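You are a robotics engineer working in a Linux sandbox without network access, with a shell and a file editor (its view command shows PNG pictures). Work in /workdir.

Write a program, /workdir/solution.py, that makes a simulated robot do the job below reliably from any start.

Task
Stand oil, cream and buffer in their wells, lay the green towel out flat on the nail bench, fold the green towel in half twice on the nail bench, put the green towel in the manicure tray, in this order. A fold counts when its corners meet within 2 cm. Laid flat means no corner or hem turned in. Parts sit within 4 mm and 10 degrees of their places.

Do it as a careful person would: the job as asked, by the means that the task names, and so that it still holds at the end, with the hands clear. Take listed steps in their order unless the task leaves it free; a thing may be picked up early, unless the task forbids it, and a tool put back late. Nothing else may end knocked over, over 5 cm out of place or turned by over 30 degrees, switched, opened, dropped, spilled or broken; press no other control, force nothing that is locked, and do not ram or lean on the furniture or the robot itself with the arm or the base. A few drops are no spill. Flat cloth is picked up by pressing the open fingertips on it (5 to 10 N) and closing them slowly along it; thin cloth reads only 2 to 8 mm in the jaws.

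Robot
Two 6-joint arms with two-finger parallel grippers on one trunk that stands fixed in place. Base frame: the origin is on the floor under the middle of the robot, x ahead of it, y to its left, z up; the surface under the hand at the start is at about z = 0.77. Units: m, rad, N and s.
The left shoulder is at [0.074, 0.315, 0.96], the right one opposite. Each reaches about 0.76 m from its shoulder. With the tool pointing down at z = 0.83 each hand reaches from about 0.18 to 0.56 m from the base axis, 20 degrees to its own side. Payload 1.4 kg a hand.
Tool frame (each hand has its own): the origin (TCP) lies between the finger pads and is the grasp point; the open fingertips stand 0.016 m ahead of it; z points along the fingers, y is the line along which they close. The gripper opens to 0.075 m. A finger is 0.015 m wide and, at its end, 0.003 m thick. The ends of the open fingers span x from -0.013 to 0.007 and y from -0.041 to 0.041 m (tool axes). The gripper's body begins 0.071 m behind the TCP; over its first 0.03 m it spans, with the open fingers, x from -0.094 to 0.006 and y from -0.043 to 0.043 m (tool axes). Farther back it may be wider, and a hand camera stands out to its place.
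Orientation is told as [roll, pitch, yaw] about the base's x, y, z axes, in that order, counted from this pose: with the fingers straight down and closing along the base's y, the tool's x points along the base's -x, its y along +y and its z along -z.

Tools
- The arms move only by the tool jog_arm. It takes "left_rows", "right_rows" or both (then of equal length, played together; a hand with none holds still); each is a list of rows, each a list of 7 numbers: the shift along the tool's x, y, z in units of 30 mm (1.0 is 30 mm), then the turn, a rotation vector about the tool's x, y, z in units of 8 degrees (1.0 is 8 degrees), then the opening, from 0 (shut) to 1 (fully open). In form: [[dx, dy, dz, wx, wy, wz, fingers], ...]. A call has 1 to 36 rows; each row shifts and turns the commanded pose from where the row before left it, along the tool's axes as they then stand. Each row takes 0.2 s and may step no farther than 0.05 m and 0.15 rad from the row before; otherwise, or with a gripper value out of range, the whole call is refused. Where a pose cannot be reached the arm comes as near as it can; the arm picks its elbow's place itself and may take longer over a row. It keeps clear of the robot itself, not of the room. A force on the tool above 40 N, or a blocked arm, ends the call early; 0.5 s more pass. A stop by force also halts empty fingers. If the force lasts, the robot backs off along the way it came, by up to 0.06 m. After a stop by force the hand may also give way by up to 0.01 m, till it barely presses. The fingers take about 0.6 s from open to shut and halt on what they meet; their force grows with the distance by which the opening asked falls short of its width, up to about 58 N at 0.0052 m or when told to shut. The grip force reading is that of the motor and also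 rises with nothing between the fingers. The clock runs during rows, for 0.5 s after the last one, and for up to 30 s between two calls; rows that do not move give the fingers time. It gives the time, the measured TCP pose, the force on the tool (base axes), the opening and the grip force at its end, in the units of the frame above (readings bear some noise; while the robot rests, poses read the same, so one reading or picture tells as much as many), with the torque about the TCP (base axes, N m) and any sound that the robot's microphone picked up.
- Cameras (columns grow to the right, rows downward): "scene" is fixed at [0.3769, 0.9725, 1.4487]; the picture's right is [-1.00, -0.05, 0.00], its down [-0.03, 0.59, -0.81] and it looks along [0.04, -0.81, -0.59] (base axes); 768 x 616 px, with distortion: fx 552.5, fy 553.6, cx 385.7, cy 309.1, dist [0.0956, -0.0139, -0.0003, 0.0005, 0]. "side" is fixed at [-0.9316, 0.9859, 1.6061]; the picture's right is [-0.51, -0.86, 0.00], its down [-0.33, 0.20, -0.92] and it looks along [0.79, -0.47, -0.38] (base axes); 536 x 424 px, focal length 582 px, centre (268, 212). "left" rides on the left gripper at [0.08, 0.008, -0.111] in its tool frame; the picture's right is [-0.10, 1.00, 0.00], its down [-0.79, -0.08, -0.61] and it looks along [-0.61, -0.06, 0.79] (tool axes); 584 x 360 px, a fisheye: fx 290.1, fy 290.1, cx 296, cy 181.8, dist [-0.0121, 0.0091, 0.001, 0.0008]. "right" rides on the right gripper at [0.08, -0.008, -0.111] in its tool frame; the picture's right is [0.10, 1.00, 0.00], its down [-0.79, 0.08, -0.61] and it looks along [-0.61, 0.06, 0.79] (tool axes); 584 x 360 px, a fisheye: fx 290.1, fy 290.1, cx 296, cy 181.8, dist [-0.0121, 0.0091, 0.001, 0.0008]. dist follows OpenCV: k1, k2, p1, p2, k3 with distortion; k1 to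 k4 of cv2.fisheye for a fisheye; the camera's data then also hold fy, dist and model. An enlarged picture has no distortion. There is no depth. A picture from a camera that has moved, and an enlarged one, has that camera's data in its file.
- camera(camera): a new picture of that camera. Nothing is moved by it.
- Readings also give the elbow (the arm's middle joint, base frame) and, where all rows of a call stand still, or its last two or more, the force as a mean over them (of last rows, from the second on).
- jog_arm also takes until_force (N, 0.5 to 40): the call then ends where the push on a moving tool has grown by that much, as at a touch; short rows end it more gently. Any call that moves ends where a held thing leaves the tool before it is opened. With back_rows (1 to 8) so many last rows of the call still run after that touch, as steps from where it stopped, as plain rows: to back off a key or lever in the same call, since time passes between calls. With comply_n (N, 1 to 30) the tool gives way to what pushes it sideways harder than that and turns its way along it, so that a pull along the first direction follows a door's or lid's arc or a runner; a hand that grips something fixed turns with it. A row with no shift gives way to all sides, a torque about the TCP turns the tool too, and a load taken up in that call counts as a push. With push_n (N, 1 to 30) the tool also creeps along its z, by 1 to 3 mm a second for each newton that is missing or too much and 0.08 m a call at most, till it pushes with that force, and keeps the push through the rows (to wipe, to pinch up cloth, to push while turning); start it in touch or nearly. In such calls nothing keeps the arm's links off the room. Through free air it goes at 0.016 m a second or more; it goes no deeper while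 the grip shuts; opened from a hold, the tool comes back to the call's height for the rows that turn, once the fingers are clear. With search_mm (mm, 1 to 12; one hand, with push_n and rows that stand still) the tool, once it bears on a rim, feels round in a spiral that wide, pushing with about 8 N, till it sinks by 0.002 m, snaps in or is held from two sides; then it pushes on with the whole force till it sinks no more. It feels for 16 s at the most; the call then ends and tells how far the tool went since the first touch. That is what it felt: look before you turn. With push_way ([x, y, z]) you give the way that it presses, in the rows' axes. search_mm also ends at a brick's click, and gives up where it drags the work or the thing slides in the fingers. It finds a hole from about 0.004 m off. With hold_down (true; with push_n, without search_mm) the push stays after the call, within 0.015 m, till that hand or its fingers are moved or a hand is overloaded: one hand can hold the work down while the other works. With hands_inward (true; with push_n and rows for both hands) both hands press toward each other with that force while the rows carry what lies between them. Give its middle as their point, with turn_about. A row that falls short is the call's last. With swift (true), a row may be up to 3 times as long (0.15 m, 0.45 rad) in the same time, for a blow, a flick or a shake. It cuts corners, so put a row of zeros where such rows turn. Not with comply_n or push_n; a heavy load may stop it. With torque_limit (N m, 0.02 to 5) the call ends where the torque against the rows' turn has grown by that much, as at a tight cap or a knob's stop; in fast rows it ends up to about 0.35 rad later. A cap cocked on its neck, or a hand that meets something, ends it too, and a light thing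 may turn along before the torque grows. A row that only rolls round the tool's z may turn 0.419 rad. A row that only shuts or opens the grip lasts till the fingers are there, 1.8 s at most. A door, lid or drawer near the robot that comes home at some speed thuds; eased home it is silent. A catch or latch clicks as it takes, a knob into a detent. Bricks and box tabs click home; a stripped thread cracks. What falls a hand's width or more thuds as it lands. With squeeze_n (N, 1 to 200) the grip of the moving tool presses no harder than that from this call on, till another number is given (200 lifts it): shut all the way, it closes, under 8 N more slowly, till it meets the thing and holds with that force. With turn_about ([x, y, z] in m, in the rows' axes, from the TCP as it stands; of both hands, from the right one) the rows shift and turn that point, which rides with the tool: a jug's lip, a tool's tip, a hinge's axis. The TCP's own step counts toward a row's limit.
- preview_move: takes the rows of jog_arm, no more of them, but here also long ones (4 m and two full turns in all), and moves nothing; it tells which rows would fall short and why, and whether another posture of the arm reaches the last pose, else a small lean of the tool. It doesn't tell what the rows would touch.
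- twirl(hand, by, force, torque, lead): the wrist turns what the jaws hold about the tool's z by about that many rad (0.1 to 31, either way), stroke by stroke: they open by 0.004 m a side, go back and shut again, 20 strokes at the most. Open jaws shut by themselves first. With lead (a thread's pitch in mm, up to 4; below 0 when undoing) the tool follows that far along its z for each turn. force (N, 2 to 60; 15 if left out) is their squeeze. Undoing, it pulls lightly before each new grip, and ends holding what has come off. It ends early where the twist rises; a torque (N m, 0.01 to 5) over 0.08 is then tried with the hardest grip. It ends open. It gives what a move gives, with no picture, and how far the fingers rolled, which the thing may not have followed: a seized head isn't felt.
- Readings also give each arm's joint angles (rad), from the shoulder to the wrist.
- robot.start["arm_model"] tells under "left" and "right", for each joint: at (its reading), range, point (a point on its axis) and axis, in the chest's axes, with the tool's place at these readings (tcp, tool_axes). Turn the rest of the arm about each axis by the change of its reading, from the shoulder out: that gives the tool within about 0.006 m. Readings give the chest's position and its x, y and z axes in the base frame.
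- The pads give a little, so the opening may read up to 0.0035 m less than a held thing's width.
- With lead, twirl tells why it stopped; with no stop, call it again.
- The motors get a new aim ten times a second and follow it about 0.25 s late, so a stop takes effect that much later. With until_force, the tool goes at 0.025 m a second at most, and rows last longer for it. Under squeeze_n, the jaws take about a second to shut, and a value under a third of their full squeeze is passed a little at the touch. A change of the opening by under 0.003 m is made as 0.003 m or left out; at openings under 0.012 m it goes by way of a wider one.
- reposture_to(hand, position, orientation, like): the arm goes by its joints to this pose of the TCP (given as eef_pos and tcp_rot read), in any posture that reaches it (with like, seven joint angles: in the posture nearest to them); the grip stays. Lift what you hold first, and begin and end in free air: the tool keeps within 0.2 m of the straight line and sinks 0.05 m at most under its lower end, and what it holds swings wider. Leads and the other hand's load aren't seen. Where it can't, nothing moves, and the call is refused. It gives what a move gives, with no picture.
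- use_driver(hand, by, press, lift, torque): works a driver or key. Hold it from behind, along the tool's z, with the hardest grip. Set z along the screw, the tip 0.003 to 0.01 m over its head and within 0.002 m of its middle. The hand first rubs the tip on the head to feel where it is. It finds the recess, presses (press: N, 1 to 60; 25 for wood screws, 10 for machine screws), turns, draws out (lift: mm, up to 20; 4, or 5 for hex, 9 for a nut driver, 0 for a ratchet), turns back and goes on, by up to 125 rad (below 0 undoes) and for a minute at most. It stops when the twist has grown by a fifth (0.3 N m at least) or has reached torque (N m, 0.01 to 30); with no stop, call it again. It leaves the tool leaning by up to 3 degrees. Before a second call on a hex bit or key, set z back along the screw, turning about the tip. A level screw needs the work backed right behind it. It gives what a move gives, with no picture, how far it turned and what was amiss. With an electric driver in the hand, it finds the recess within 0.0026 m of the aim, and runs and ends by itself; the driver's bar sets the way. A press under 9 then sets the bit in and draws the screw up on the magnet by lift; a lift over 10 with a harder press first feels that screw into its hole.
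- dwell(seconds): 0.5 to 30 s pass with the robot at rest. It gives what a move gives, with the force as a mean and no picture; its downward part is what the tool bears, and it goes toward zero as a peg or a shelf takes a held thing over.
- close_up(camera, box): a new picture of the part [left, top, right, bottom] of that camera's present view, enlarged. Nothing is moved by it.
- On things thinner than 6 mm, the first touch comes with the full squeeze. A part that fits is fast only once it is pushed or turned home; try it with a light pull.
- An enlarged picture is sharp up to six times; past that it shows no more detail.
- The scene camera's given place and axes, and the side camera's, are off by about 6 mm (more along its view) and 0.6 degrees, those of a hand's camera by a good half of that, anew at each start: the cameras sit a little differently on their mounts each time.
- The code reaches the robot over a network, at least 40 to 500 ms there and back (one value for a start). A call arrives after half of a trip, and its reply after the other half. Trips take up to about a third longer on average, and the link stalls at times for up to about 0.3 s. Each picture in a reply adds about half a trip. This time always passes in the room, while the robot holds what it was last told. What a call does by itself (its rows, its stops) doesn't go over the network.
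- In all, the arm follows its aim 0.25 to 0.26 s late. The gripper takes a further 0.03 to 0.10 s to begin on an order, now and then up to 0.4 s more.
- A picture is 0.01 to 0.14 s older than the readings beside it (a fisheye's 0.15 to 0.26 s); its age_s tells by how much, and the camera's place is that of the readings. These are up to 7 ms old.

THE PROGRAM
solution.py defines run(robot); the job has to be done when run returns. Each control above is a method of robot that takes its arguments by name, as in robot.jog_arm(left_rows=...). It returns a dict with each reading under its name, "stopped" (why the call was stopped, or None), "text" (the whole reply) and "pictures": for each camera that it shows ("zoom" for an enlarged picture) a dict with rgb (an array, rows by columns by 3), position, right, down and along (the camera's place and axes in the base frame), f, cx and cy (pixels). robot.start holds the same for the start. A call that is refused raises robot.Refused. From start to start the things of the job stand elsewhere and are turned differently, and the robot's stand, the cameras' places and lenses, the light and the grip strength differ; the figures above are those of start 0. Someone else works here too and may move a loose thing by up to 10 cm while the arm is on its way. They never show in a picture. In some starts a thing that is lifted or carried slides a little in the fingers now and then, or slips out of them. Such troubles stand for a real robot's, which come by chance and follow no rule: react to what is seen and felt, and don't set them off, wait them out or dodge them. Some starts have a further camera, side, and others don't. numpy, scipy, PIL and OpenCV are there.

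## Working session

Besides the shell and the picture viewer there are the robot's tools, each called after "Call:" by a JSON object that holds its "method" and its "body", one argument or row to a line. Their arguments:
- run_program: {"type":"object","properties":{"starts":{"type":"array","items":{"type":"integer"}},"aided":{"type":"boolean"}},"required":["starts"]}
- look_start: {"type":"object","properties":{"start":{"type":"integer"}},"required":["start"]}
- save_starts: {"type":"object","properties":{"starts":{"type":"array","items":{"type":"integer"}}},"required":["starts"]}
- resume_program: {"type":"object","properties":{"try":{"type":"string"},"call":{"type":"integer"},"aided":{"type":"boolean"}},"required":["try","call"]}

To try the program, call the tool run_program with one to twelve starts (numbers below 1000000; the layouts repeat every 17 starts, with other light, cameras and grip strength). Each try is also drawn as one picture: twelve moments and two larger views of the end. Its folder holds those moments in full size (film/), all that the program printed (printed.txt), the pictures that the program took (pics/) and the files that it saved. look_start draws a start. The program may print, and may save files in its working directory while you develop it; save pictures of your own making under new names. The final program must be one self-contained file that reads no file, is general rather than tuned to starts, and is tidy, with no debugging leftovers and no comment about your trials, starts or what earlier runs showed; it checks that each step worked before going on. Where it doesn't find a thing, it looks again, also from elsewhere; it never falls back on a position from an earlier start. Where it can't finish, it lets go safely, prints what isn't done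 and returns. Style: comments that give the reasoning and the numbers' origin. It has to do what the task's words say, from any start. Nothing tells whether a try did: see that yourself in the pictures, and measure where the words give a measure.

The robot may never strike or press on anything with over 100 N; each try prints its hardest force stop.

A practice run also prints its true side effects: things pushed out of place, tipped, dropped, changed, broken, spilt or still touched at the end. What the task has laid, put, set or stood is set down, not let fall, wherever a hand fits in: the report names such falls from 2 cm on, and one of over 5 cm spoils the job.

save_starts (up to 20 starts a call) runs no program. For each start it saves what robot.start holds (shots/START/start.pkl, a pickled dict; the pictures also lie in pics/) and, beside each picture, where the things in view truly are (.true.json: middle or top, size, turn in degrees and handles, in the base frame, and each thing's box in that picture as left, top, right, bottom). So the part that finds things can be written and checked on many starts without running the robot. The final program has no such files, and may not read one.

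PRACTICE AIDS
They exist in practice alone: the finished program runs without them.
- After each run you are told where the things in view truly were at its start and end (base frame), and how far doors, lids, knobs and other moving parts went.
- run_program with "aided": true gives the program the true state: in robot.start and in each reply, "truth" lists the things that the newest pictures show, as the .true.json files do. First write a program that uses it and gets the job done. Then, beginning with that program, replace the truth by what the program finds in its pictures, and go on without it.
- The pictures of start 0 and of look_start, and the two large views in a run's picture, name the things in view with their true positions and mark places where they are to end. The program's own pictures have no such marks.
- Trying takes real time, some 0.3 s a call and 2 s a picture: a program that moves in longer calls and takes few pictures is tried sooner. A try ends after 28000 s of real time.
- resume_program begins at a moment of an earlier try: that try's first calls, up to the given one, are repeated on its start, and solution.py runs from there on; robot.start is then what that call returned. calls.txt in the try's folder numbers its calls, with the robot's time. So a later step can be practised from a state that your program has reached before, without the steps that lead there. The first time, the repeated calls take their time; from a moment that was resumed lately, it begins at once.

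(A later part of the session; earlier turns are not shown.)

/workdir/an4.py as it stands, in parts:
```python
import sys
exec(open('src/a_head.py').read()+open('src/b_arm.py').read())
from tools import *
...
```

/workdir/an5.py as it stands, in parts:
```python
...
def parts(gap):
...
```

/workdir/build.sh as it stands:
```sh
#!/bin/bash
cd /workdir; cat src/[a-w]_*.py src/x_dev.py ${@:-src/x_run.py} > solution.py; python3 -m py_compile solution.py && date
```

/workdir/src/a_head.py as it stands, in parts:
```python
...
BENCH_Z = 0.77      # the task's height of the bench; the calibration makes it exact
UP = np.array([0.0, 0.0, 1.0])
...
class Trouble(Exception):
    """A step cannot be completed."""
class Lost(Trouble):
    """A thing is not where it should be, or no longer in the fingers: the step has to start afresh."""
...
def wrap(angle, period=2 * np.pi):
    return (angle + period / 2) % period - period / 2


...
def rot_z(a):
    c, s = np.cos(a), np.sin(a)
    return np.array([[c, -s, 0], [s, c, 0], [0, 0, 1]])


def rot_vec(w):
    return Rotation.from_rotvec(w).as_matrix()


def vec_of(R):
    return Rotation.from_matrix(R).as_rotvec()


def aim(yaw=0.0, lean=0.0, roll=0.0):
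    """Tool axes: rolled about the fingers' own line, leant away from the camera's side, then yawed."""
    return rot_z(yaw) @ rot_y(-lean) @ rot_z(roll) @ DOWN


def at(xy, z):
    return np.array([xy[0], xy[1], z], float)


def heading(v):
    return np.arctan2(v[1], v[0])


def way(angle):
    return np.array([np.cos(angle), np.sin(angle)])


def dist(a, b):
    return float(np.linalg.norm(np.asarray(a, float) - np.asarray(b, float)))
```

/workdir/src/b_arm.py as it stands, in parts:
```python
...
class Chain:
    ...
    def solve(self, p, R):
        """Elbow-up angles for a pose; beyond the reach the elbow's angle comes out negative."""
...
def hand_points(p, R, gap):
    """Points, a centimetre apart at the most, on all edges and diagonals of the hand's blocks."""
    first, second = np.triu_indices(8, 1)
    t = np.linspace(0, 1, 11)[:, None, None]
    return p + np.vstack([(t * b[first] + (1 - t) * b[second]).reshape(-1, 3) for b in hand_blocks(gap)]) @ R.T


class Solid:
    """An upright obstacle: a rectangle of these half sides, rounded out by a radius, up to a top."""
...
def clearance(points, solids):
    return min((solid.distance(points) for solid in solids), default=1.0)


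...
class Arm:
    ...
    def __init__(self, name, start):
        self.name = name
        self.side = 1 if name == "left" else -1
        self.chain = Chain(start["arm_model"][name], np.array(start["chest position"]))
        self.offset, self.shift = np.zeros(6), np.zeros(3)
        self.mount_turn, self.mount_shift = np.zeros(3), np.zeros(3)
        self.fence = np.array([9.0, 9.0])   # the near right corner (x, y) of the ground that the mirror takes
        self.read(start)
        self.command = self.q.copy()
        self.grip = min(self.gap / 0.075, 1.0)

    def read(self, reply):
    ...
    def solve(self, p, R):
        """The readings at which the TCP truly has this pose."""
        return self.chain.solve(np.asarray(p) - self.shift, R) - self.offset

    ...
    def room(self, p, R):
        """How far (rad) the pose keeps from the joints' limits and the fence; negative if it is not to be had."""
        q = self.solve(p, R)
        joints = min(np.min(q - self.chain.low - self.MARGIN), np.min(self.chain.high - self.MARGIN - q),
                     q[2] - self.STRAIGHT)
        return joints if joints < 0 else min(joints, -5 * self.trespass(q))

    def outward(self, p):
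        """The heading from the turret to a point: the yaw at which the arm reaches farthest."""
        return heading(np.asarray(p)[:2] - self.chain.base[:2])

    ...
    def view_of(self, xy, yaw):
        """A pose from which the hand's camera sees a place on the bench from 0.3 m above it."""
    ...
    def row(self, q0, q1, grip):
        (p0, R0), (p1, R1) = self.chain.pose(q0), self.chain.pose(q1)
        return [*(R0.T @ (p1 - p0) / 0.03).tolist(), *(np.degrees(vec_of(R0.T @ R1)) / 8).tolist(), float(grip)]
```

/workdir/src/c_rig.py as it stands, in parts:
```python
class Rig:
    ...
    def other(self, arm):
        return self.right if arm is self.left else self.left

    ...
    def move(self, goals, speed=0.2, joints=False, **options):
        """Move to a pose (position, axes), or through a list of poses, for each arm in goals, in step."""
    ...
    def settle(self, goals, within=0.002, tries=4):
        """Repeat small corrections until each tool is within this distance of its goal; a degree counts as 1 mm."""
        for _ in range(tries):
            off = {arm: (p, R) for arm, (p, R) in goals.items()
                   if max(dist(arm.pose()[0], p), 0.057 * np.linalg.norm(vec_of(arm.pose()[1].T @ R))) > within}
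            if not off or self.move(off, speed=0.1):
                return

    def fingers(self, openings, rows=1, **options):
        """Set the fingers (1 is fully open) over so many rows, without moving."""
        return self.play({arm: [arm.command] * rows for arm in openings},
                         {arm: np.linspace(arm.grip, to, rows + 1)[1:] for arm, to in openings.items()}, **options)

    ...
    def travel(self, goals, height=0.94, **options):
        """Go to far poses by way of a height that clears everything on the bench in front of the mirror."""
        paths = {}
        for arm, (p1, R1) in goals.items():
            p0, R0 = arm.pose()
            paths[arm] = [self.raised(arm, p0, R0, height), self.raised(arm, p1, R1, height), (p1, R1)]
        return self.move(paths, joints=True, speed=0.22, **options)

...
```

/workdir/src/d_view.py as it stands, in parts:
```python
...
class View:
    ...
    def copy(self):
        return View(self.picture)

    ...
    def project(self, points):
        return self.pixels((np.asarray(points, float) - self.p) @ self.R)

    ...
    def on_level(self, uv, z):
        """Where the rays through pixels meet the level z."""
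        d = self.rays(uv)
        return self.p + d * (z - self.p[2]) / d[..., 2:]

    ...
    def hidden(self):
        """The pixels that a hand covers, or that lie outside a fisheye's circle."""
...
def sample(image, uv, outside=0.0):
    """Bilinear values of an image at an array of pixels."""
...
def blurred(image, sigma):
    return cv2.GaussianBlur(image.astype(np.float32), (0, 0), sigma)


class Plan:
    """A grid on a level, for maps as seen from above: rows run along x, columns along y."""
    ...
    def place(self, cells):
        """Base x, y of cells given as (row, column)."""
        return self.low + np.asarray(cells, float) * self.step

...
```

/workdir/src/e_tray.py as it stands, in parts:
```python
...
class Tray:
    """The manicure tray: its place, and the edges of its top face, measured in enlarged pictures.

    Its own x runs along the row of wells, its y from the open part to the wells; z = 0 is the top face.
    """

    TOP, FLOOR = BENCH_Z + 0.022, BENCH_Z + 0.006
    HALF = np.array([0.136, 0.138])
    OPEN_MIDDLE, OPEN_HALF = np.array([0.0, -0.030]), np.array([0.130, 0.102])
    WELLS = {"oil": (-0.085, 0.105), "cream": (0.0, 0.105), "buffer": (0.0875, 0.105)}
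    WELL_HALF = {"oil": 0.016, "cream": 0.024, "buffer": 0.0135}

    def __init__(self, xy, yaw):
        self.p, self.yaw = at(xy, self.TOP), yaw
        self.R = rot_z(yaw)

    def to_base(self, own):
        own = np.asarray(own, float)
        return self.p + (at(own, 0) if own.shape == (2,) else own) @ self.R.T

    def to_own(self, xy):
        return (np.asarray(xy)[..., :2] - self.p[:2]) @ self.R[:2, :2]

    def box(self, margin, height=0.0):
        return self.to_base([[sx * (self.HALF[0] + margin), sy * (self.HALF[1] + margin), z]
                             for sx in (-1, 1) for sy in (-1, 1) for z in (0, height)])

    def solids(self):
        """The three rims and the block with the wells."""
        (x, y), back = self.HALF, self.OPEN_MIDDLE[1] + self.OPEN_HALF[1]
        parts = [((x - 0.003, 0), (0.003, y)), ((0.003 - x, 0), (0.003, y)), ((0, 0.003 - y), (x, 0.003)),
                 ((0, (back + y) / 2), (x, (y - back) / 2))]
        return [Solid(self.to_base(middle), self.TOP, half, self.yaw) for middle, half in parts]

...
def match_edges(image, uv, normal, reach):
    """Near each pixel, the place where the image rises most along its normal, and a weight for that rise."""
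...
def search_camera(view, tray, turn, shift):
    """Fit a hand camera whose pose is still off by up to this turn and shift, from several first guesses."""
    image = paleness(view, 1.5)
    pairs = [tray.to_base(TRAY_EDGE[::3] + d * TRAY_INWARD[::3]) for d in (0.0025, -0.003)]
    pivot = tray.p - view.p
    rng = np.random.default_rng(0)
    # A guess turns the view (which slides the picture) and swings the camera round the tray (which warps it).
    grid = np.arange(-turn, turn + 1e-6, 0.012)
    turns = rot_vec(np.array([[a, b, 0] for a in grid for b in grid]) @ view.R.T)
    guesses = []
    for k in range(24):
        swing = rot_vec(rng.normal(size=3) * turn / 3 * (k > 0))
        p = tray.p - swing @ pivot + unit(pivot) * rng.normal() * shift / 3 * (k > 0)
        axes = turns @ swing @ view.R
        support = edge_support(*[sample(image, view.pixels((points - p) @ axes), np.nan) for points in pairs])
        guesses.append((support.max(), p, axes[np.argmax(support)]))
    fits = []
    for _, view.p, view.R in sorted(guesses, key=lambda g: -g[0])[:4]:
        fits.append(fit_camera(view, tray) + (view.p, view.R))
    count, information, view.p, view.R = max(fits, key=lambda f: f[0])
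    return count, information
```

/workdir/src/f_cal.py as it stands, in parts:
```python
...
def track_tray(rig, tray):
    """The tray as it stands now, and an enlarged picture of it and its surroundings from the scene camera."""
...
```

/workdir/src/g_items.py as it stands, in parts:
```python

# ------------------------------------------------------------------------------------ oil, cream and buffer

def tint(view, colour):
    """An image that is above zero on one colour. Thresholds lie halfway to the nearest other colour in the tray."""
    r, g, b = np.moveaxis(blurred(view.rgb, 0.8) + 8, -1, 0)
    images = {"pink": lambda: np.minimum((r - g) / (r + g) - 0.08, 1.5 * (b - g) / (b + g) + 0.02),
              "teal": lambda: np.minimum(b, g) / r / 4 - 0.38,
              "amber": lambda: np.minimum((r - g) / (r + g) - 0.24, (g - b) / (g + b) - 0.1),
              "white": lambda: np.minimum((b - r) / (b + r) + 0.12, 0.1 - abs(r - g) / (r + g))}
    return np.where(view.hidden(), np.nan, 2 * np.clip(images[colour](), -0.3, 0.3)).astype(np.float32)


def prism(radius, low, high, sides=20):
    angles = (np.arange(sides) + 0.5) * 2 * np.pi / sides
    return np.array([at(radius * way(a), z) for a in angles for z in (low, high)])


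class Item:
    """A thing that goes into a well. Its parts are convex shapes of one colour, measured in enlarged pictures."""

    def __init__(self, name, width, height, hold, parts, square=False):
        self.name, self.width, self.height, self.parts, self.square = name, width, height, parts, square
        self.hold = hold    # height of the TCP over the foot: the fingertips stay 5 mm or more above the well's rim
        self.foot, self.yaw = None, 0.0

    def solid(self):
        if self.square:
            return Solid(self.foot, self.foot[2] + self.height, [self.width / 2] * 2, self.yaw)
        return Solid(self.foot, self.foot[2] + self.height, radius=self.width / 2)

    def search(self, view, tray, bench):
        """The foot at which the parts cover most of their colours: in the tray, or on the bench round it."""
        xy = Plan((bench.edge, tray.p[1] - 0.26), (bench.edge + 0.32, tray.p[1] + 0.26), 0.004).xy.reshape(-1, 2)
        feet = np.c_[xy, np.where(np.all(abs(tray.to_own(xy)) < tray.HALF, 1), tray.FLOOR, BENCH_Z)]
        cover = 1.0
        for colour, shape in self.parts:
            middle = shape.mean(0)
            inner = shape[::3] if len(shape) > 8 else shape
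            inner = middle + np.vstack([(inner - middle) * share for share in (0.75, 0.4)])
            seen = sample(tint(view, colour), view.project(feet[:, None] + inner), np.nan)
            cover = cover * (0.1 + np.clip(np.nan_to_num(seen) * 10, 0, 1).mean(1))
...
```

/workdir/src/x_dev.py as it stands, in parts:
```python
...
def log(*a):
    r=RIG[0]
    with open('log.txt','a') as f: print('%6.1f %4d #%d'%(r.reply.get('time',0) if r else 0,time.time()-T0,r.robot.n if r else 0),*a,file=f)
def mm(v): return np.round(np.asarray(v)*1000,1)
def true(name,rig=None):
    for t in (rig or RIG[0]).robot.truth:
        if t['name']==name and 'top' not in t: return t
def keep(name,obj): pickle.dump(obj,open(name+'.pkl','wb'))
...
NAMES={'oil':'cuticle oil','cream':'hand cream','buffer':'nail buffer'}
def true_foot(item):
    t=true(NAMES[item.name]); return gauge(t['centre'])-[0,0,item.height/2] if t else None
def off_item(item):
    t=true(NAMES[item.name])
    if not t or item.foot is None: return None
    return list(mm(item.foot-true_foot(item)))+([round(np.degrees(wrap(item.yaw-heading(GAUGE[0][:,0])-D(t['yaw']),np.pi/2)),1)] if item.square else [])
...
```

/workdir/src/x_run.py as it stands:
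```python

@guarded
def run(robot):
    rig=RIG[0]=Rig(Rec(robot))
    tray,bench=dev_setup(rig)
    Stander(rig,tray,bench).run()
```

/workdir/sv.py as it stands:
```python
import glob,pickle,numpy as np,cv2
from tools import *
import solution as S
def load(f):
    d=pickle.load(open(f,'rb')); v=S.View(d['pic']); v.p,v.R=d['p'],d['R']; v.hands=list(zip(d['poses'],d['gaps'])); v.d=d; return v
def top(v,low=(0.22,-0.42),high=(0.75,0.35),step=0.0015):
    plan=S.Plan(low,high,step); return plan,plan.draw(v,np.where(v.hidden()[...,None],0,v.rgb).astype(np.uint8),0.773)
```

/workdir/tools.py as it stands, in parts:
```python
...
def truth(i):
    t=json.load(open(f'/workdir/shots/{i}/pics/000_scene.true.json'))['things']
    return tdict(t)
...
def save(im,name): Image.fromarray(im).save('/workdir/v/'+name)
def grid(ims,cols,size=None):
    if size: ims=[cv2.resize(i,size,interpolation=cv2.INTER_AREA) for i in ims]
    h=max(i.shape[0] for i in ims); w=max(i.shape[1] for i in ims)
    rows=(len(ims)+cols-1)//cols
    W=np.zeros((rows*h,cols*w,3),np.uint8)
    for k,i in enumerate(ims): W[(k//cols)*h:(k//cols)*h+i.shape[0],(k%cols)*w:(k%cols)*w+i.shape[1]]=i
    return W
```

View /workdir/v/a.png

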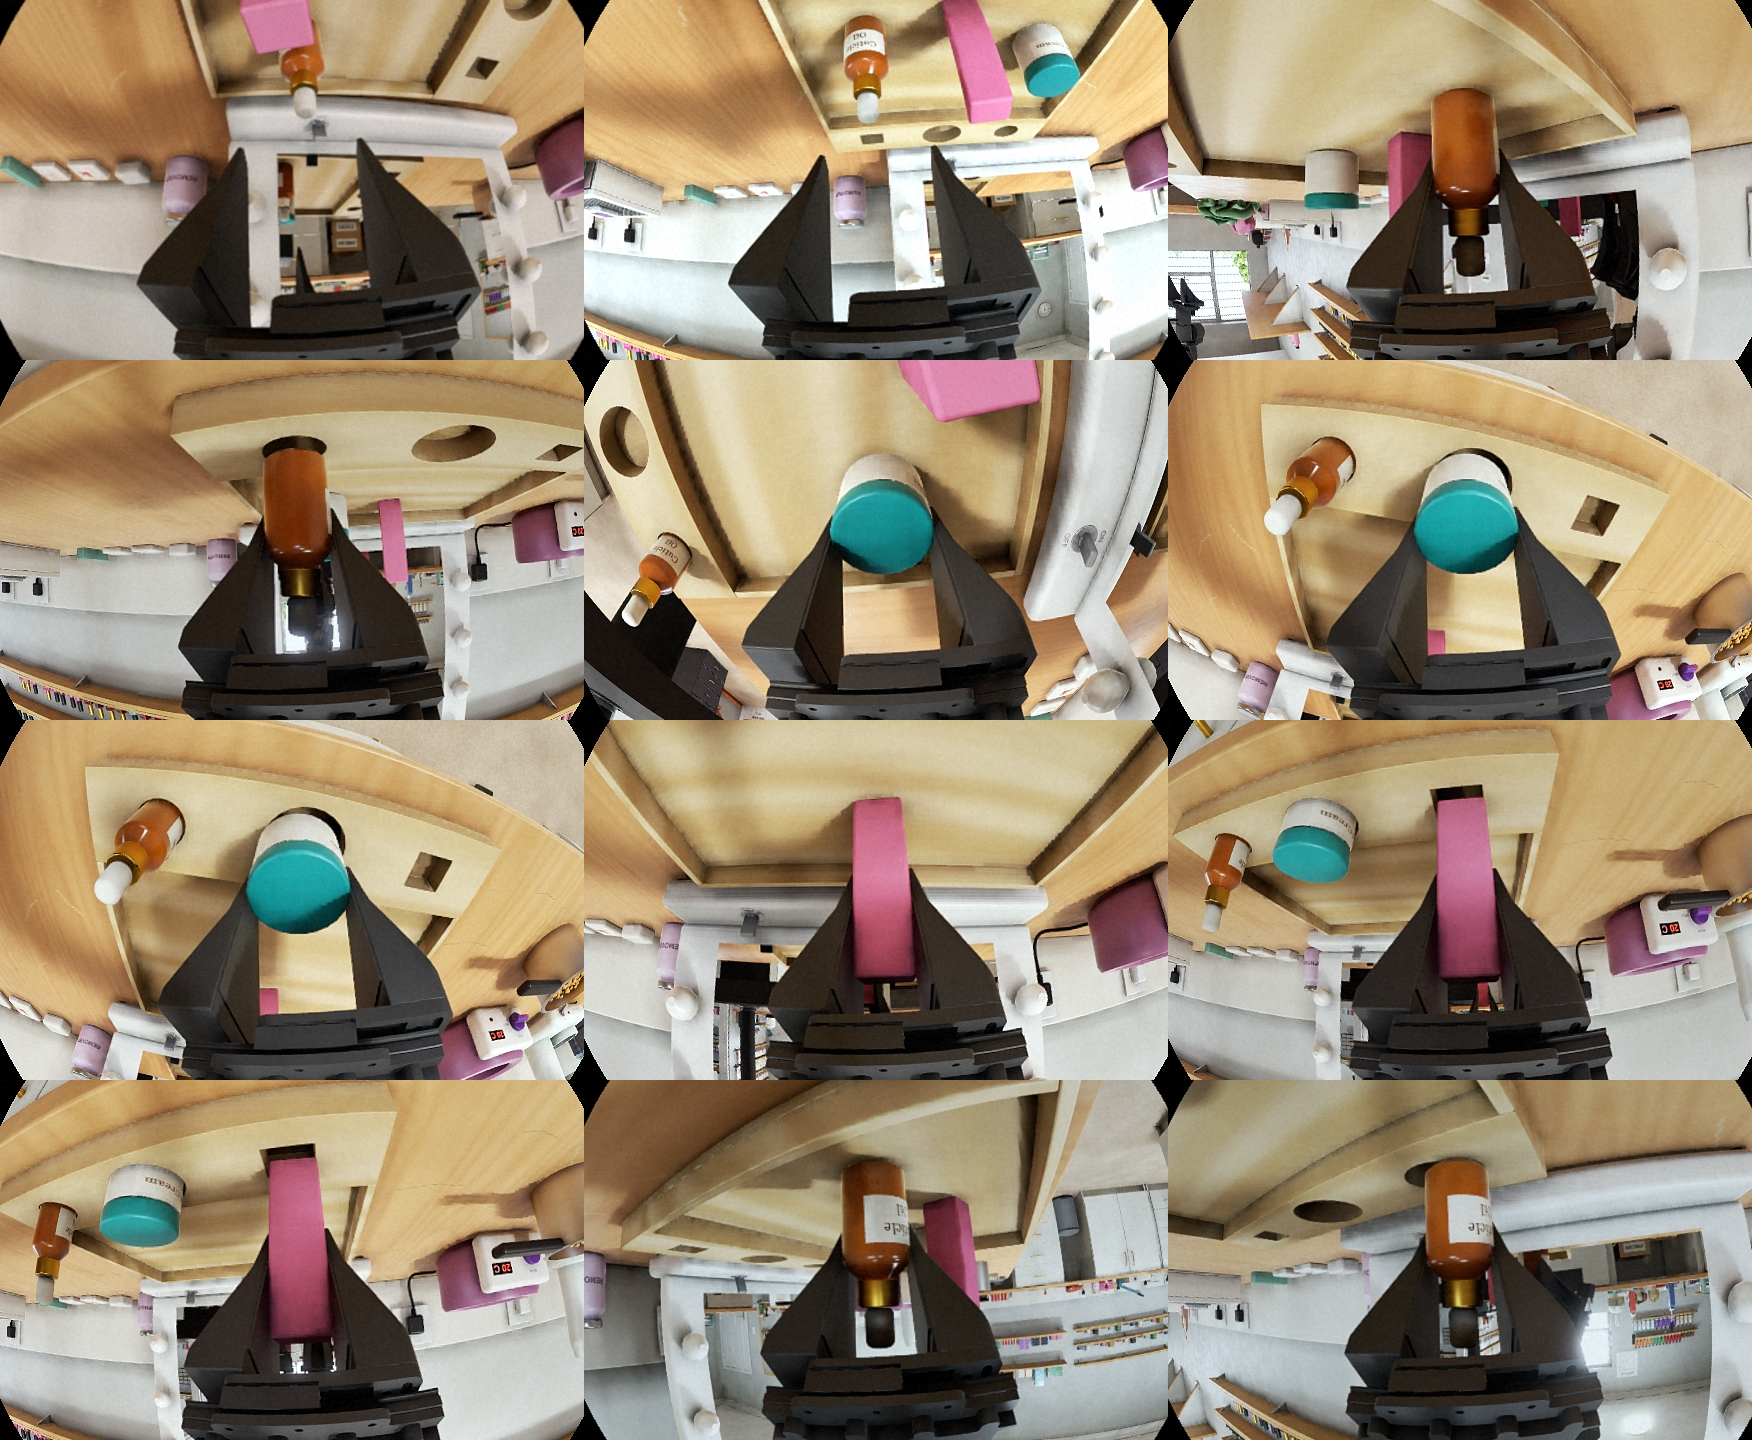

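```bash
cd /workdir && rm -f cache/c_*.pkl && python3 - <<'E'
p='src/e_tray.py'; s=open(p).read()
s=s.replace("    grid = np.arange(-turn, turn + 1e-6, 0.012)\n","    step = 0.003 / np.linalg.norm(pivot)\n    grid = step * np.arange(-round(turn / step), round(turn / step) + 1)\n")
open(p,'w').write(s)

p='src/c_rig.py'; s=open(p).read()
s=s.replace('''    def fingers(self, openings''','''    def feel(self, arm):
        """Measure the joints' friction in this posture, by a swing of some millimetres up and back."""
        p, R = arm.pose()
        start, up, lags = arm.q, np.where(arm.solve(p + 0.01 * UP, R) < arm.q, -1, 1), []
        for goal in (up * (0.012 + 1.2 * arm.PLAY), up * -1.1 * arm.PLAY):
            self.play({arm: list(np.linspace(arm.command, start + arm.SAG + goal, 4)[1:]) + [start + arm.SAG + goal]})
            lags.append(arm.command - arm.q)
        arm.friction = (lags[0] + lags[1]) / 2, abs(lags[0] - lags[1]) / 2
        log(' friction', mm(arm.friction[0]), mm(arm.friction[1]))

    def creep(self, arm, p, R, rows=3):
        """A small, exact move near where the friction was felt: each joint takes up its play, then all go."""
        sag, play = arm.friction
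        step = arm.solve(p, R) - arm.q
        lead = sag + play * np.sign(step) * (abs(step) > 0.0004)
        return self.play({arm: [arm.q + lead + step * t for t in np.r_[0, np.linspace(0, 1, rows + 1), 1]]})

    def fingers(self, openings''')
open(p,'w').write(s)
p='src/b_arm.py'; s=open(p).read()
s=s.replace("        self.read(start)\n","        self.friction = self.SAG, self.PLAY\n        self.read(start)\n")
open(p,'w').write(s)

open('src/g_items.py','w').write('''

# ------------------------------------------------------------------------------------ oil, cream and buffer

def tint(view, colours):
    """An image that is above zero on these colours. Thresholds lie halfway to the tray's nearest other colour."""
    r, g, b = np.moveaxis(blurred(view.rgb, 0.8) + 8, -1, 0)
    images = {"pink": lambda: np.minimum((r - g) / (r + g) - 0.08, 1.5 * (b - g) / (b + g) + 0.02),
              "teal": lambda: np.minimum(b, g) / r / 4 - 0.38,
              "amber": lambda: np.minimum((r - g) / (r + g) - 0.24, (g - b) / (g + b) - 0.1),
              "white": lambda: np.minimum((b - r) / (b + r) + 0.14, 0.12 - abs(r - g) / (r + g))}
    image = np.max([images[colour]() for colour in colours.split()], 0)
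    return np.where(view.hidden(), np.nan, 2 * np.clip(image, -0.3, 0.3)).astype(np.float32)


def prism(radius, low, high, sides=32):
    angles = (np.arange(sides) + 0.5) * 2 * np.pi / sides
    return np.array([at(radius * way(a), z) for a in angles for z in (low, high)])


def outline(view, points):
    """Places 2 mm apart on the outline of a convex shape, and the way into the shape at each, in the picture."""
    uv = view.project(points)
    hull = cv2.convexHull(uv.astype(np.float32), returnPoints=False)[:, 0]
    places, inward = [], []
    for i, j in zip(hull, np.roll(hull, -1)):
        count = max(int(dist(points[i], points[j]) / 0.002), 1)
        places.extend(points[i] + ((np.arange(count) + 0.5) / count)[:, None] * (points[j] - points[i]))
        inward.extend([way(heading(uv[j] - uv[i]) + np.pi / 2)] * count)
    return np.array(places), np.array(inward)


class Item:
    """A thing that goes into a well. Its parts are convex shapes of known colours, measured in enlarged pictures."""

    def __init__(self, name, width, height, hold, parts, square=False):
        self.name, self.width, self.height, self.parts, self.square = name, width, height, parts, square
        self.hold = hold    # height of the TCP over the foot: the fingertips stay 5 mm or more above the well's rim
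        self.foot, self.yaw = None, 0.0

    def solid(self):
        if self.square:
            return Solid(self.foot, self.foot[2] + self.height, [self.width / 2] * 2, self.yaw)
        return Solid(self.foot, self.foot[2] + self.height, radius=self.width / 2)

    def search(self, view, tray, bench):
        """The foot at which the parts cover most of their colours: in the tray, or on the bench round it."""
        xy = Plan((bench.edge, tray.p[1] - 0.26), (bench.edge + 0.32, tray.p[1] + 0.26), 0.004).xy.reshape(-1, 2)
        feet = np.c_[xy, tray.level(xy)]
        cover = 1.0
        for colours, shape in self.parts:
            middle = shape.mean(0)
            inner = shape[::5] if len(shape) > 8 else shape
            inner = middle + np.vstack([(inner - middle) * share for share in (0.75, 0.4)])
            seen = sample(tint(view, colours), view.project(feet[:, None] + inner), np.nan)
            cover = cover * (0.1 + np.clip(np.nan_to_num(seen) * 10, 0, 1).mean(1))
        return feet[np.argmax(cover)]

    def fit(self, views, foot, axes, loose=False, sunk=0.0):
        """Move the shape till its outline fits the pictures. Returns its foot, its axes and the share that fits.

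        It stays upright on its level unless it is loose, as in the fingers; so much of it may be sunk in a well.
        """
        pairs = [(view, tint(view, colours), np.maximum(shape, [-1, -1, sunk]))
                 for view in views for colours, shape in self.parts]
        # How far it may be off in shift and turn; blur and glare also widen or narrow each outline a little.
        sizes = np.r_[0.01, 0.01, 0.004 * loose, [0.03 * loose] * 2, 0.3 * self.square, [0.0004] * len(pairs)]
        x = np.zeros(len(sizes))
        placed = lambda x: (foot + (x * sizes)[:3], rot_vec((x * sizes)[3:6]) @ axes)
        for reach in (0.006, 0.004, 0.002, 0.0012):
            p, R = placed(x)
            matches = []
            for view, image, shape in pairs:
                pixel = dist(view.p, p) / view.f[0]
                places, inward = outline(view, p + shape @ R.T)
                edge, weight = match_edges(image, view.project(places), inward, max(reach / pixel, 2))
                matches.append((view, (places - p) @ R, edge, inward * pixel, weight))

            def misses(x):
                p, R = placed(x)
                return np.concatenate([weight * (np.sum((view.project(p + own @ R.T) - edge) * inward, 1) - swell)
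                                       for (view, own, edge, inward, weight), swell in zip(matches, (x * sizes)[6:])]
                                      + [0.0008 * x])

            fit = least_squares(misses, x, loss="cauchy", f_scale=0.25 * reach, x_scale="jac", max_nfev=10)
            x = fit.x
        weights = np.concatenate([match[4] for match in matches])
        self.swell = (x * sizes)[6:]  #DEV
        return placed(x) + (np.mean((weights > 0.3) & (abs(fit.fun[:len(weights)]) < 0.0008 * weights)),)

    def locate(self, view, tray, bench, near=None):
        """Find the item standing upright in a picture, near a place or anywhere. Returns whether it was found."""
        guesses = [(near, 0.0)] if near is not None else [(self.search(view, tray, bench), 0.0),
                                                          (tray.well(self.name), Tray.DEPTH)]
        yaws = self.yaw + np.radians([0, 30, 60] if self.square else [0])
        foot, axes, share = max((self.fit([view], foot, rot_z(yaw), sunk=sunk) for foot, sunk in guesses for yaw in yaws),
                                key=lambda fit: fit[2])
        self.share = share  #DEV
        if share > 0.3:
            self.foot, self.yaw = foot, heading(axes[:, 0])
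        return share > 0.3


def items():
    return [Item("oil", 0.030, 0.082, 0.038, [("amber white", prism(0.015, 0.001, 0.047)),
                                              ("white", prism(0.0063, 0.066, 0.08, 12))]),
            Item("cream", 0.047, 0.046, 0.037, [("teal", prism(0.0228, 0.034, 0.0455)),
                                                ("white teal", prism(0.0228, 0.001, 0.0455))]),
            Item("buffer", 0.025, 0.090, 0.05, [("pink", prism(0.0172, 0.0003, 0.0897, 4))], square=True)]


class Stander:
    """Stands the items in their wells, with the left hand."""

    SPARE = 0.024   # how much wider than an item the fingers are opened

    def __init__(self, rig, tray, bench):
        self.rig, self.arm, self.tray, self.bench, self.items = rig, rig.left, tray, bench, items()

    def seated(self, item):
        return item.foot is not None and dist(item.foot, self.tray.well(item.name)) < 0.004

    def survey(self):
        """Find the tray and the items: with the scene camera, and what that misses with the hand's."""
        self.tray, view = track_tray(self.rig, self.tray)
        missing = [item for item in self.items if not item.locate(view, self.tray, self.bench)]
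        log('survey', [(i.name, round(i.share, 2), off_item(i)) for i in self.items])
        for dy, yaw in ((0.0, 0.0), (-0.1, 0.7), (0.1, -0.5)):
            if missing:
                self.rig.travel({self.arm: self.arm.view_of(self.tray.p[:2] + [-0.03, dy], yaw)}, rest=2)
                view = self.look(self.arm)
                missing = [item for item in missing if not item.locate(view, self.tray, self.bench)]
                log('survey by hand', [(i.name, round(i.share, 2), off_item(i)) for i in self.items])
        for item in missing:
            item.foot = None

    def look(self, arm, at_points=None):
        """A picture whose camera is placed by the tray's edges in it, which is finer than the arm's readings."""
        view = self.rig.look(arm, at_points)
        fitted = copy.copy(view)
        count = search_camera(fitted, self.tray, 0.015 if arm else 0.004, 0.004)[0]
        log('  look', arm and arm.name, count, mm(view.on_level(fitted.project(self.tray.p), Tray.TOP) - self.tray.p))
        return fitted if count >= 40 else view

    @staticmethod
    def pose(item, foot, yaw, lean, back=0.0):
        """The tool's pose on an item, or drawn back from it along a line from which the camera sees all of it."""
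        return foot + item.hold * UP - back * aim(yaw, lean / 2)[:, 2], aim(yaw, lean)

    def plan(self, item):
        """The lean, the yaws for taking and setting, and the lift, that keep the hand clearest of the other items."""
        arm, well = self.arm, self.tray.well(item.name)
        others = [other.solid() for other in self.items if other is not item and other.foot is not None]
        options = []
        for lean in np.radians(np.arange(0, 46, 5)):
            ends = []
            for foot, faces in ((item.foot, item.yaw), (well, self.tray.yaw)):
                yaws = wrap(faces + np.arange(4) * np.pi / 2) if item.square else np.radians(np.arange(-70, 71, 10))
                found = []
                for yaw in yaws:
                    poses = [self.pose(item, foot, yaw, lean, back) for back in (0, 0.03, 0.09)]
                    if min(arm.room(*pose) for pose in poses) > 0.02:
                        clear = min(clearance(hand_points(*pose, item.width + self.SPARE), others) for pose in poses)
                        # More than 18 mm of room gains nothing; then the straighter wrist wins.
                        found.append((min(clear, 0.018) - 0.004 * abs(wrap(yaw - arm.outward(foot))), yaw))
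                ends.append(max(found, default=(-1.0, 0.0)))
            options.append((min(ends)[0] + 0.2 * max(ends)[0] - 0.006 * lean, lean, ends[0][1], ends[1][1]))
        score, lean, take, put = max(options)
        if score < 0:
            raise Lost("the hand has no room round the %s" % item.name)
        # Carried low, a thing that slips has not far to fall.
        for lift in Tray.DEPTH + np.array([0.008, 0.02, 0.035, 0.05, 0.07, 0.09]):
            stops = [(item.foot + t * (well - item.foot) + lift * UP, take + t * (put - take)) for t in np.linspace(0, 1, 12)]
            points = [np.vstack([hand_points(*self.pose(item, foot, yaw, lean), item.width), foot + prism(0.6 * item.width, 0, 0)])
                      for foot, yaw in stops[1:-1]]
            if clearance(np.vstack(points), others) > 0.01:
                break
        log('plan', item.name, 'score', mm(score), np.round(np.degrees([lean, take, put])), 'lift', mm(lift))
        return lean, take, put, lift

    def hold_at(self, foot, axes):
        """Note where the item in the fingers is, in the tool's axes."""
        p, R = self.arm.pose()
        self.held = R.T @ (foot - p), R.T @ axes

    def held_place(self):
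        p, R = self.arm.pose()
        return p + R @ self.held[0], R @ self.held[1]

    def holding(self, foot, yaw):
        """The tool's pose that brings the held item upright to this place."""
        R = rot_z(yaw) @ self.held[1].T
        return foot - R @ self.held[0], R

    def stand(self, item):
        """One attempt at bringing an item from where it stands into its well."""
        rig, arm = self.rig, self.arm
        lean, take, put, lift = self.plan(item)
        foot, well = item.foot, self.tray.well(item.name)
        pose = lambda back=0.0: {arm: self.pose(item, foot, take, lean, back)}
        arm.grip = min((item.width + self.SPARE) / 0.075, 1.0)
        rig.travel(pose(0.09), rest=2)
        # Someone may have moved it while the arm was on its way.
        if not any(item.locate(rig.look(*eye), self.tray, self.bench, foot) and dist(item.foot, foot) < 0.006
                   for eye in ((arm,), (None, self.tray.box(0.07, 0.1)))):
            raise Lost("the %s is not where it was" % item.name)
        log(' again', round(item.share, 2), mm(item.foot - foot), off_item(item))
        rig.move(pose(0.02), speed=0.12)
        rig.settle(pose(), 0.002)
        rig.fingers({arm: 0.0}, squeeze_n=40)
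        try:
            # The fingers centre the item between them; across them it stays where it stood.
            p, R = arm.pose()
            self.hold_at(foot + R[:, 1] * np.dot(p - item.hold * UP - foot, R[:, 1]), rot_z(take))
            self.check(item)
            self.check(item, rig.move({arm: [self.holding(foot + lift * UP, take), self.holding(well + lift * UP, put)]}, speed=0.1))
            if not self.insert(item, put):
                # On the rim it would topple, so it goes back to where it stood.
                rig.move({arm: [self.holding(well + lift * UP, put), self.holding(foot + lift * UP, take),
                                self.holding(foot, take)]}, speed=0.1)
        finally:
            rig.fingers({arm: min((item.width + self.SPARE) / 0.075, 1.0)}, rows=3, squeeze_n=200)
            p, R = arm.pose()
            rig.move({arm: (p - 0.09 * aim(arm.yaw(), lean / 2)[:, 2], R)}, speed=0.1)

    def check(self, item, stopped=None):
        if abs(self.arm.gap - item.width) > 0.006:
            raise Lost("the %s is not in the fingers" % item.name)

    def sight(self, item):
        """See where the held item is: the hand's camera fixes it across the fingers, the scene camera along them."""
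        views = [self.look(self.arm), self.look(None, self.tray.box(0.01, 0.06))]
        foot, axes, share = item.fit(views, *self.held_place(), loose=True)
        log(' sight', round(share, 2), 'moved', mm(foot - self.held_place()[0]), np.round(np.degrees(vec_of(axes @ self.held_place()[1].T)), 1), 'at', mm(foot - self.tray.well(item.name)), 'true', true_foot(item) is not None and mm(true_foot(item) - foot), 'swell', mm(item.swell), keep_sight(item, views, *self.held_place(), self.tray))
        if share > 0.15:
            self.hold_at(foot, axes)

    def insert(self, item, yaw):
        """Lower the held item into its well, which leaves it less than a millimetre all round."""
        rig, arm, well = self.rig, self.arm, self.tray.well(item.name)
        over = lambda xy, height: self.holding(well + at(xy, Tray.DEPTH + height), yaw)
        depth = lambda: Tray.TOP - self.held_place()[0][2]
        rig.move({arm: over((0, 0), 0.016)}, speed=0.08)
        rig.feel(arm)
        rig.creep(arm, *over((0, 0), 0.006))
        # Should it land on the rim, it is lifted and tried a millimetre aside. Sliding would drag the tray along.
        for attempt, aside in enumerate([(0, 0), (0, 0), (1, 0), (-1, 0), (0, 1), (0, -1), (2, 0), (-2, 0), (0, 0)]):
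            xy = 0.001 * np.array(aside)
            if attempt % 3 < 2:
                self.sight(item)
            for _ in range(3):
                rig.creep(arm, *over(xy, 0.0025))
                log('  over', mm(self.held_place()[0] - well))
                if dist(self.held_place()[0][:2], well[:2] + xy) < 0.0004:
                    break
            self.check(item, rig.creep(arm, *over(xy, -0.007), rows=5))
            log(' probe', aside, mm(self.held_place()[0] - well), arm.force)
            if depth() > 0.004:
                p, R = arm.pose()
                rig.creep(arm, p - (Tray.DEPTH + 0.001 - depth()) * UP, R, rows=5)
                log(' bottom', mm(self.held_place()[0] - well), arm.force)
                if depth() > 0.009:
                    return True
            p, R = arm.pose()
            rig.creep(arm, p + (depth() + 0.005) * UP, R)
        return False

    def run(self):
        self.survey()
        for item in self.items:
            for _ in range(5):
                if self.seated(item):
                    break
                try:
                    if item.foot is not None:
                        self.stand(item)
                except Lost as lost:
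                    log('lost:', lost)
                self.survey()
            if not self.seated(item):
                raise Trouble("the %s does not stand in its well" % item.name)
''')
p='src/e_tray.py'; s=open(p).read()
s=s.replace('''    HALF = np.array([0.136''','''    DEPTH = TOP - FLOOR
    HALF = np.array([0.136''')
s=s.replace('''    def solids(self):''','''    def well(self, name):
        return at(self.to_base(self.WELLS[name]), self.FLOOR)

    def level(self, xy):
        """The height of the surface at these places, the wells aside."""
        own = self.to_own(xy)
        return np.select([np.all(abs(own - self.OPEN_MIDDLE) < self.OPEN_HALF, -1), np.all(abs(own) < self.HALF, -1)],
                         [self.FLOOR, self.TOP], BENCH_Z)

    def solids(self):''')
open(p,'w').write(s)
p='src/x_dev.py'; s=open(p).read()
s+='''
def keep_sight(item,views,foot,axes,tray):
    LOG.append(0); t=true(NAMES[item.name])
    keep('g%03d_%s'%(len(LOG),item.name),dict(name=item.name,views=[dict(pic=v.picture,p=v.p,R=v.R,hands=v.hands) for v in views],foot=foot,axes=axes,tray=(tray.p,tray.yaw),true=true_foot(item),t=t)); return ''
'''
open(p,'w').write(s)
E
./build.sh; cat > t_loc.py <<'E'
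from sv import *
import time
r=type('R',(),{})()
for n,f in ((0,'s010_track_tray'),(1,'s010_track_tray'),(1,'s014_track_tray'),(2,'s010_track_tray'),(10,'s010_track_tray')):
    v=load(f'runs/012_start{n}/{f}.pkl'); T=truth(n); t=T['manicure tray']; tray=S.Tray(t['centre'][:2],np.radians(t['yaw']))
    B=r; B.edge=T['nail bench_top']['top'][0]-0.215
    t0=time.time(); c=S.search_camera(v,tray,0.04,0.01)[0]; t1=time.time(); row=[]
    for it in S.items():
        ok=it.locate(v,tray,B); row.append('%s %.2f %s %s'%(it.name,it.share,np.round((it.foot[:2]-T[S.NAMES[it.name]]['centre'][:2])*1e3,1) if ok else '-',S.mm(it.swell)))
    print(n,c,'%.1f %.1f'%(t1-t0,time.time()-t1),' | '.join(row))
E
python3 t_loc.py
```

```text
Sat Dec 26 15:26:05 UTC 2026
0 443 0.3 1.3 oil 0.58 [-0.3  0.4] [-0.7  0. ] | cream 0.84 [ 0.2 -1.9] [ 0. -1.] | buffer 0.88 [ 0.2 -0.3] [-0.]
1 458 0.3 1.3 oil 0.08 - [-0.  0.] | cream 0.73 [ 0.2 -1.9] [0. 2.] | buffer 0.86 [-0.3 -1. ] [0.]
1 449 0.3 1.3 oil 0.47 [-163.2 -163.3] [-0.1 -0.1] | cream 0.72 [ 0.2 -1.9] [0. 0.] | buffer 0.74 [-1.  -1.4] [0.]
2 463 0.5 1.4 oil 0.65 [-0.4  0.8] [-0.  0.] | cream 0.70 [-0.4  2. ] [-0.  0.] | buffer 0.50 [-10.1  31.5] [-0.]
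10 464 0.5 1.3 oil 0.08 - [0. 0.] | cream 0.63 [-0.5  1.9] [ 0. -0.] | buffer 0.70 [-4.7 14.8] [0.]
```

```bash
cd /workdir && python3 - <<'E'
p='src/e_tray.py'; s=open(p).read()
a=s.index('    def level(self, xy):'); b=s.index('    def solids(self):')
s=s[:a]+'''    def level(self, xy):
        """The height at which a thing would stand at these places: NaN on the rims, where nothing can."""
        own = self.to_own(xy)
        block = (abs(own[:, 0]) < self.HALF[0]) & (abs(own[:, 1] - 0.105) < 0.025)
        return np.select([np.all(abs(own - self.OPEN_MIDDLE) < self.OPEN_HALF - 0.008, 1), block,
                          np.any(abs(own) > self.HALF + 0.008, 1)], [self.FLOOR, self.TOP, BENCH_Z], np.nan)

'''+s[b:]
open(p,'w').write(s)
p='src/g_items.py'; s=open(p).read()
s=s.replace("feet = np.c_[xy, tray.level(xy)]\n","feet = np.c_[xy, tray.level(xy)][np.isfinite(tray.level(xy))]\n")
s=s.replace("seen = sample(tint(view, colours), view","seen = sample(tint(view, colours.split()[0]), view")
open(p,'w').write(s)
E
./build.sh; python3 t_loc.py; cat > t_shape.py <<'E'
from sv import *
T=truth(1); t=T['manicure tray']; tray=S.Tray(t['centre'][:2],np.radians(t['yaw'])); ims=[]
for f,k in (('s012_held',0),('s012_held',1),('s017_held',1),('s016_stand',1),('s010_track_tray',1),('s010_track_tray',0)):
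    v=load(f'runs/012_start1/{f}.pkl'); c=S.search_camera(v,tray,0.03,0.01)[0]; it=S.items()[k]
    foot=S.at(T[S.NAMES[it.name]]['centre'],0.776); p,R,sh=it.fit([v],foot,np.eye(3)); print(f,c,it.name,S.mm(p-foot),round(sh,2),S.mm(it.swell))
    UV=np.vstack([v.project(foot+s) for _,s in it.parts]); c=(UV.min(0)+UV.max(0))/2; z=500/np.ptp(UV,axis=0).max()
    im=cv2.warpAffine(v.rgb,np.array([[z,0,280-c[0]*z],[0,z,280-c[1]*z]]),(560,560),flags=cv2.INTER_CUBIC)
    for _,s in it.parts: cv2.polylines(im,[cv2.convexHull(((v.project(foot+s)-c)*z+280).astype(np.int32))],True,(0,255,0),1)
    ims.append(im)
save(grid(ims,3),'a.png')
E
python3 t_shape.py
```

```text
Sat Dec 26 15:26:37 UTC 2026
0 443 0.3 1.2 oil 0.58 [-0.3  0.4] [-0.7  0. ] | cream 0.56 [-0.5 -1.6] [ 0. -1.] | buffer 0.88 [ 0.2 -0.3] [-0.]
1 458 0.2 1.2 oil 0.49 [-0.4 -0.7] [-0.  0.] | cream 0.63 [-0.3 -1.7] [0. 2.] | buffer 0.86 [-0.3 -1. ] [0.]
1 449 0.3 1.3 oil 0.47 [-163.2 -163.3] [-0.1 -0.1] | cream 0.59 [-0.4 -1.6] [0. 0.] | buffer 0.74 [-1.  -1.4] [0.]
2 463 0.5 1.2 oil 0.65 [-0.4  0.8] [-0.  0.] | cream 0.70 [-0.3  1.9] [-0.  0.] | buffer 0.50 [-10.1  31.5] [-0.]
10 464 0.5 1.2 oil 0.44 [-1.1 -0. ] [0. 0.] | cream 0.52 [-0.9  1. ] [ 0. -0.] | buffer 0.70 [-4.7 14.8] [0.]
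s012_held 113 oil [-6.1 -4.2  0. ] 0.25 [-0.  0.]
s012_held 113 cream [-4.7 -2.1  0. ] 0.43 [-0.9 -1.1]
s017_held 243 cream [ 2.6 -0.3  0. ] 0.35 [-0.7  0.4]
s016_stand 295 cream [0.7 0.  0. ] 0.68 [-0.2 -0.4]
s010_track_tray 464 cream [ 0.3 -1.9  0. ] 0.71 [-0.8  0.8]
s010_track_tray 464 oil [-0.3 -0.6  0. ] 0.49 [-0.5  0.5]
```

View /workdir/v/a.png

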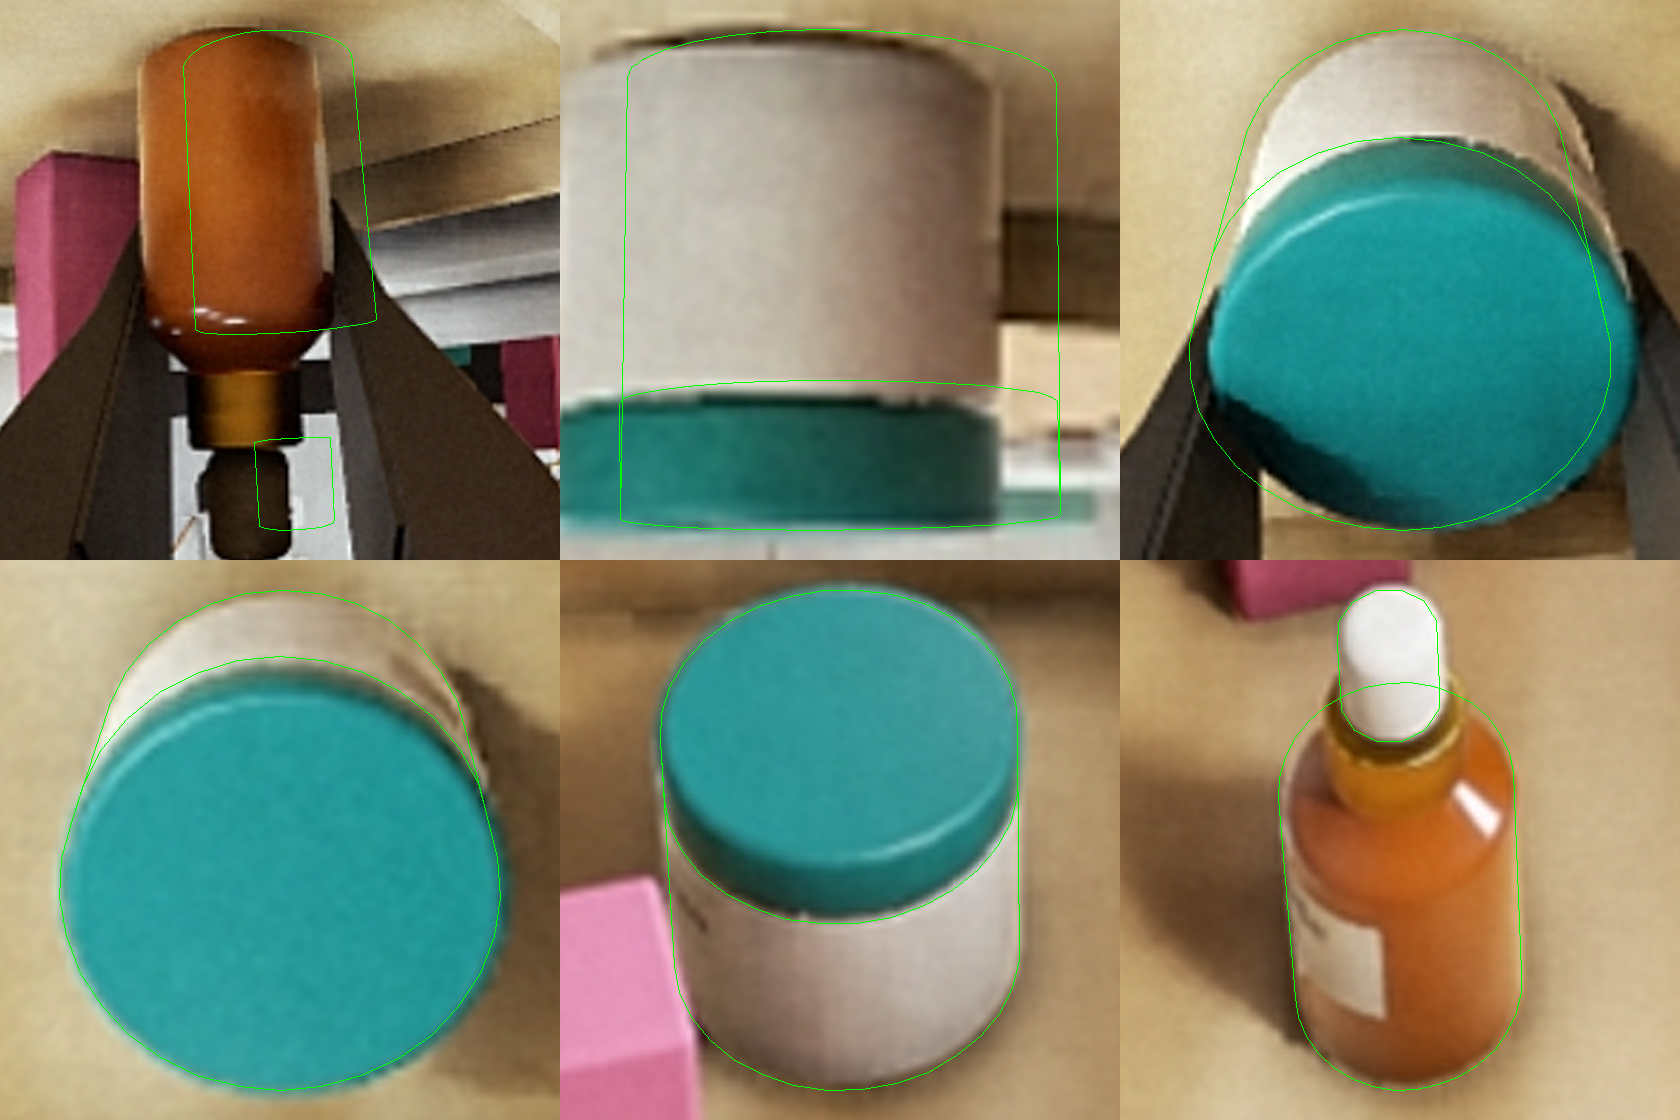

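```bash
cd /workdir && python3 - <<'E'
p='src/g_items.py'; s=open(p).read()
s=s.replace('''"teal": lambda: np.minimum(b, g) / r / 4 - 0.38,''','''"teal": lambda: 0.6 * (np.minimum(b, g) - r) / (np.minimum(b, g) + r) - 0.12,''')
s=s.replace("prism(0.0228, 0.034, 0.0455)","prism(0.0228, 0.035, 0.0457)").replace("prism(0.0228, 0.001, 0.0455)","prism(0.023, 0.0015, 0.0455)")
open(p,'w').write(s)
E
./build.sh; python3 t_loc.py; python3 - <<'E'
from sv import *
ims=[]
for n in (2,10):
    v=load(f'runs/012_start{n}/s010_track_tray.pkl'); T=truth(n); t=T['manicure tray']; tray=S.Tray(t['centre'][:2],np.radians(t['yaw']))
    B=type('R',(),{})(); B.edge=T['nail bench_top']['top'][0]-0.215
    S.search_camera(v,tray,0.04,0.01); it=S.items()[2]; f=it.search(v,tray,B); print(f,T['nail buffer']['centre'])
    for y in (0,30,60): r=it.fit([v],f,S.rot_z(np.radians(y))); print(r[0],r[2])
    im=v.rgb.copy(); im[S.tint(v,'pink')>0]=(255,0,255); cv2.polylines(im,[cv2.convexHull(v.project(f+it.parts[0][1]).astype(np.int32))],True,(0,255,0),1); ims.append(im)
save(grid(ims,2),'a.png')
E
```

```text
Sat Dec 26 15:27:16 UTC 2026
0 443 0.3 1.2 oil 0.58 [-0.3  0.4] [-0.7  0. ] | cream 0.91 [ 0.2 -1.6] [0. 0.] | buffer 0.88 [ 0.2 -0.3] [-0.]
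1 458 0.2 1.2 oil 0.49 [-0.4 -0.7] [-0.  0.] | cream 0.05 - [0. 0.] | buffer 0.86 [-0.3 -1. ] [0.]
1 449 0.3 1.3 oil 0.47 [-163.2 -163.3] [-0.1 -0.1] | cream 0.10 - [0. 0.] | buffer 0.74 [-1.  -1.4] [0.]
2 463 0.5 1.3 oil 0.65 [-0.4  0.8] [-0.  0.] | cream 0.22 - [-0.  0.] | buffer 0.50 [-10.1  31.5] [-0.]
10 464 0.5 1.2 oil 0.44 [-1.1 -0. ] [0. 0.] | cream 0.58 [-0.4  1.2] [ 0. -0.] | buffer 0.70 [-4.7 14.8] [0.]
[0.383 0.419 0.776] [0.392, 0.39, 0.821]
[0.3819 0.4215 0.776 ] 0.5
[0.3816 0.4211 0.776 ] 0.5
[0.3842 0.4113 0.776 ] 0.4632352941176471
[0.483 0.285 0.776] [0.487, 0.274, 0.821]
[0.4819 0.2889 0.776 ] 0.6617647058823529
[0.4823 0.2888 0.776 ] 0.6985294117647058
[0.4831 0.285  0.776 ] 0.0
```

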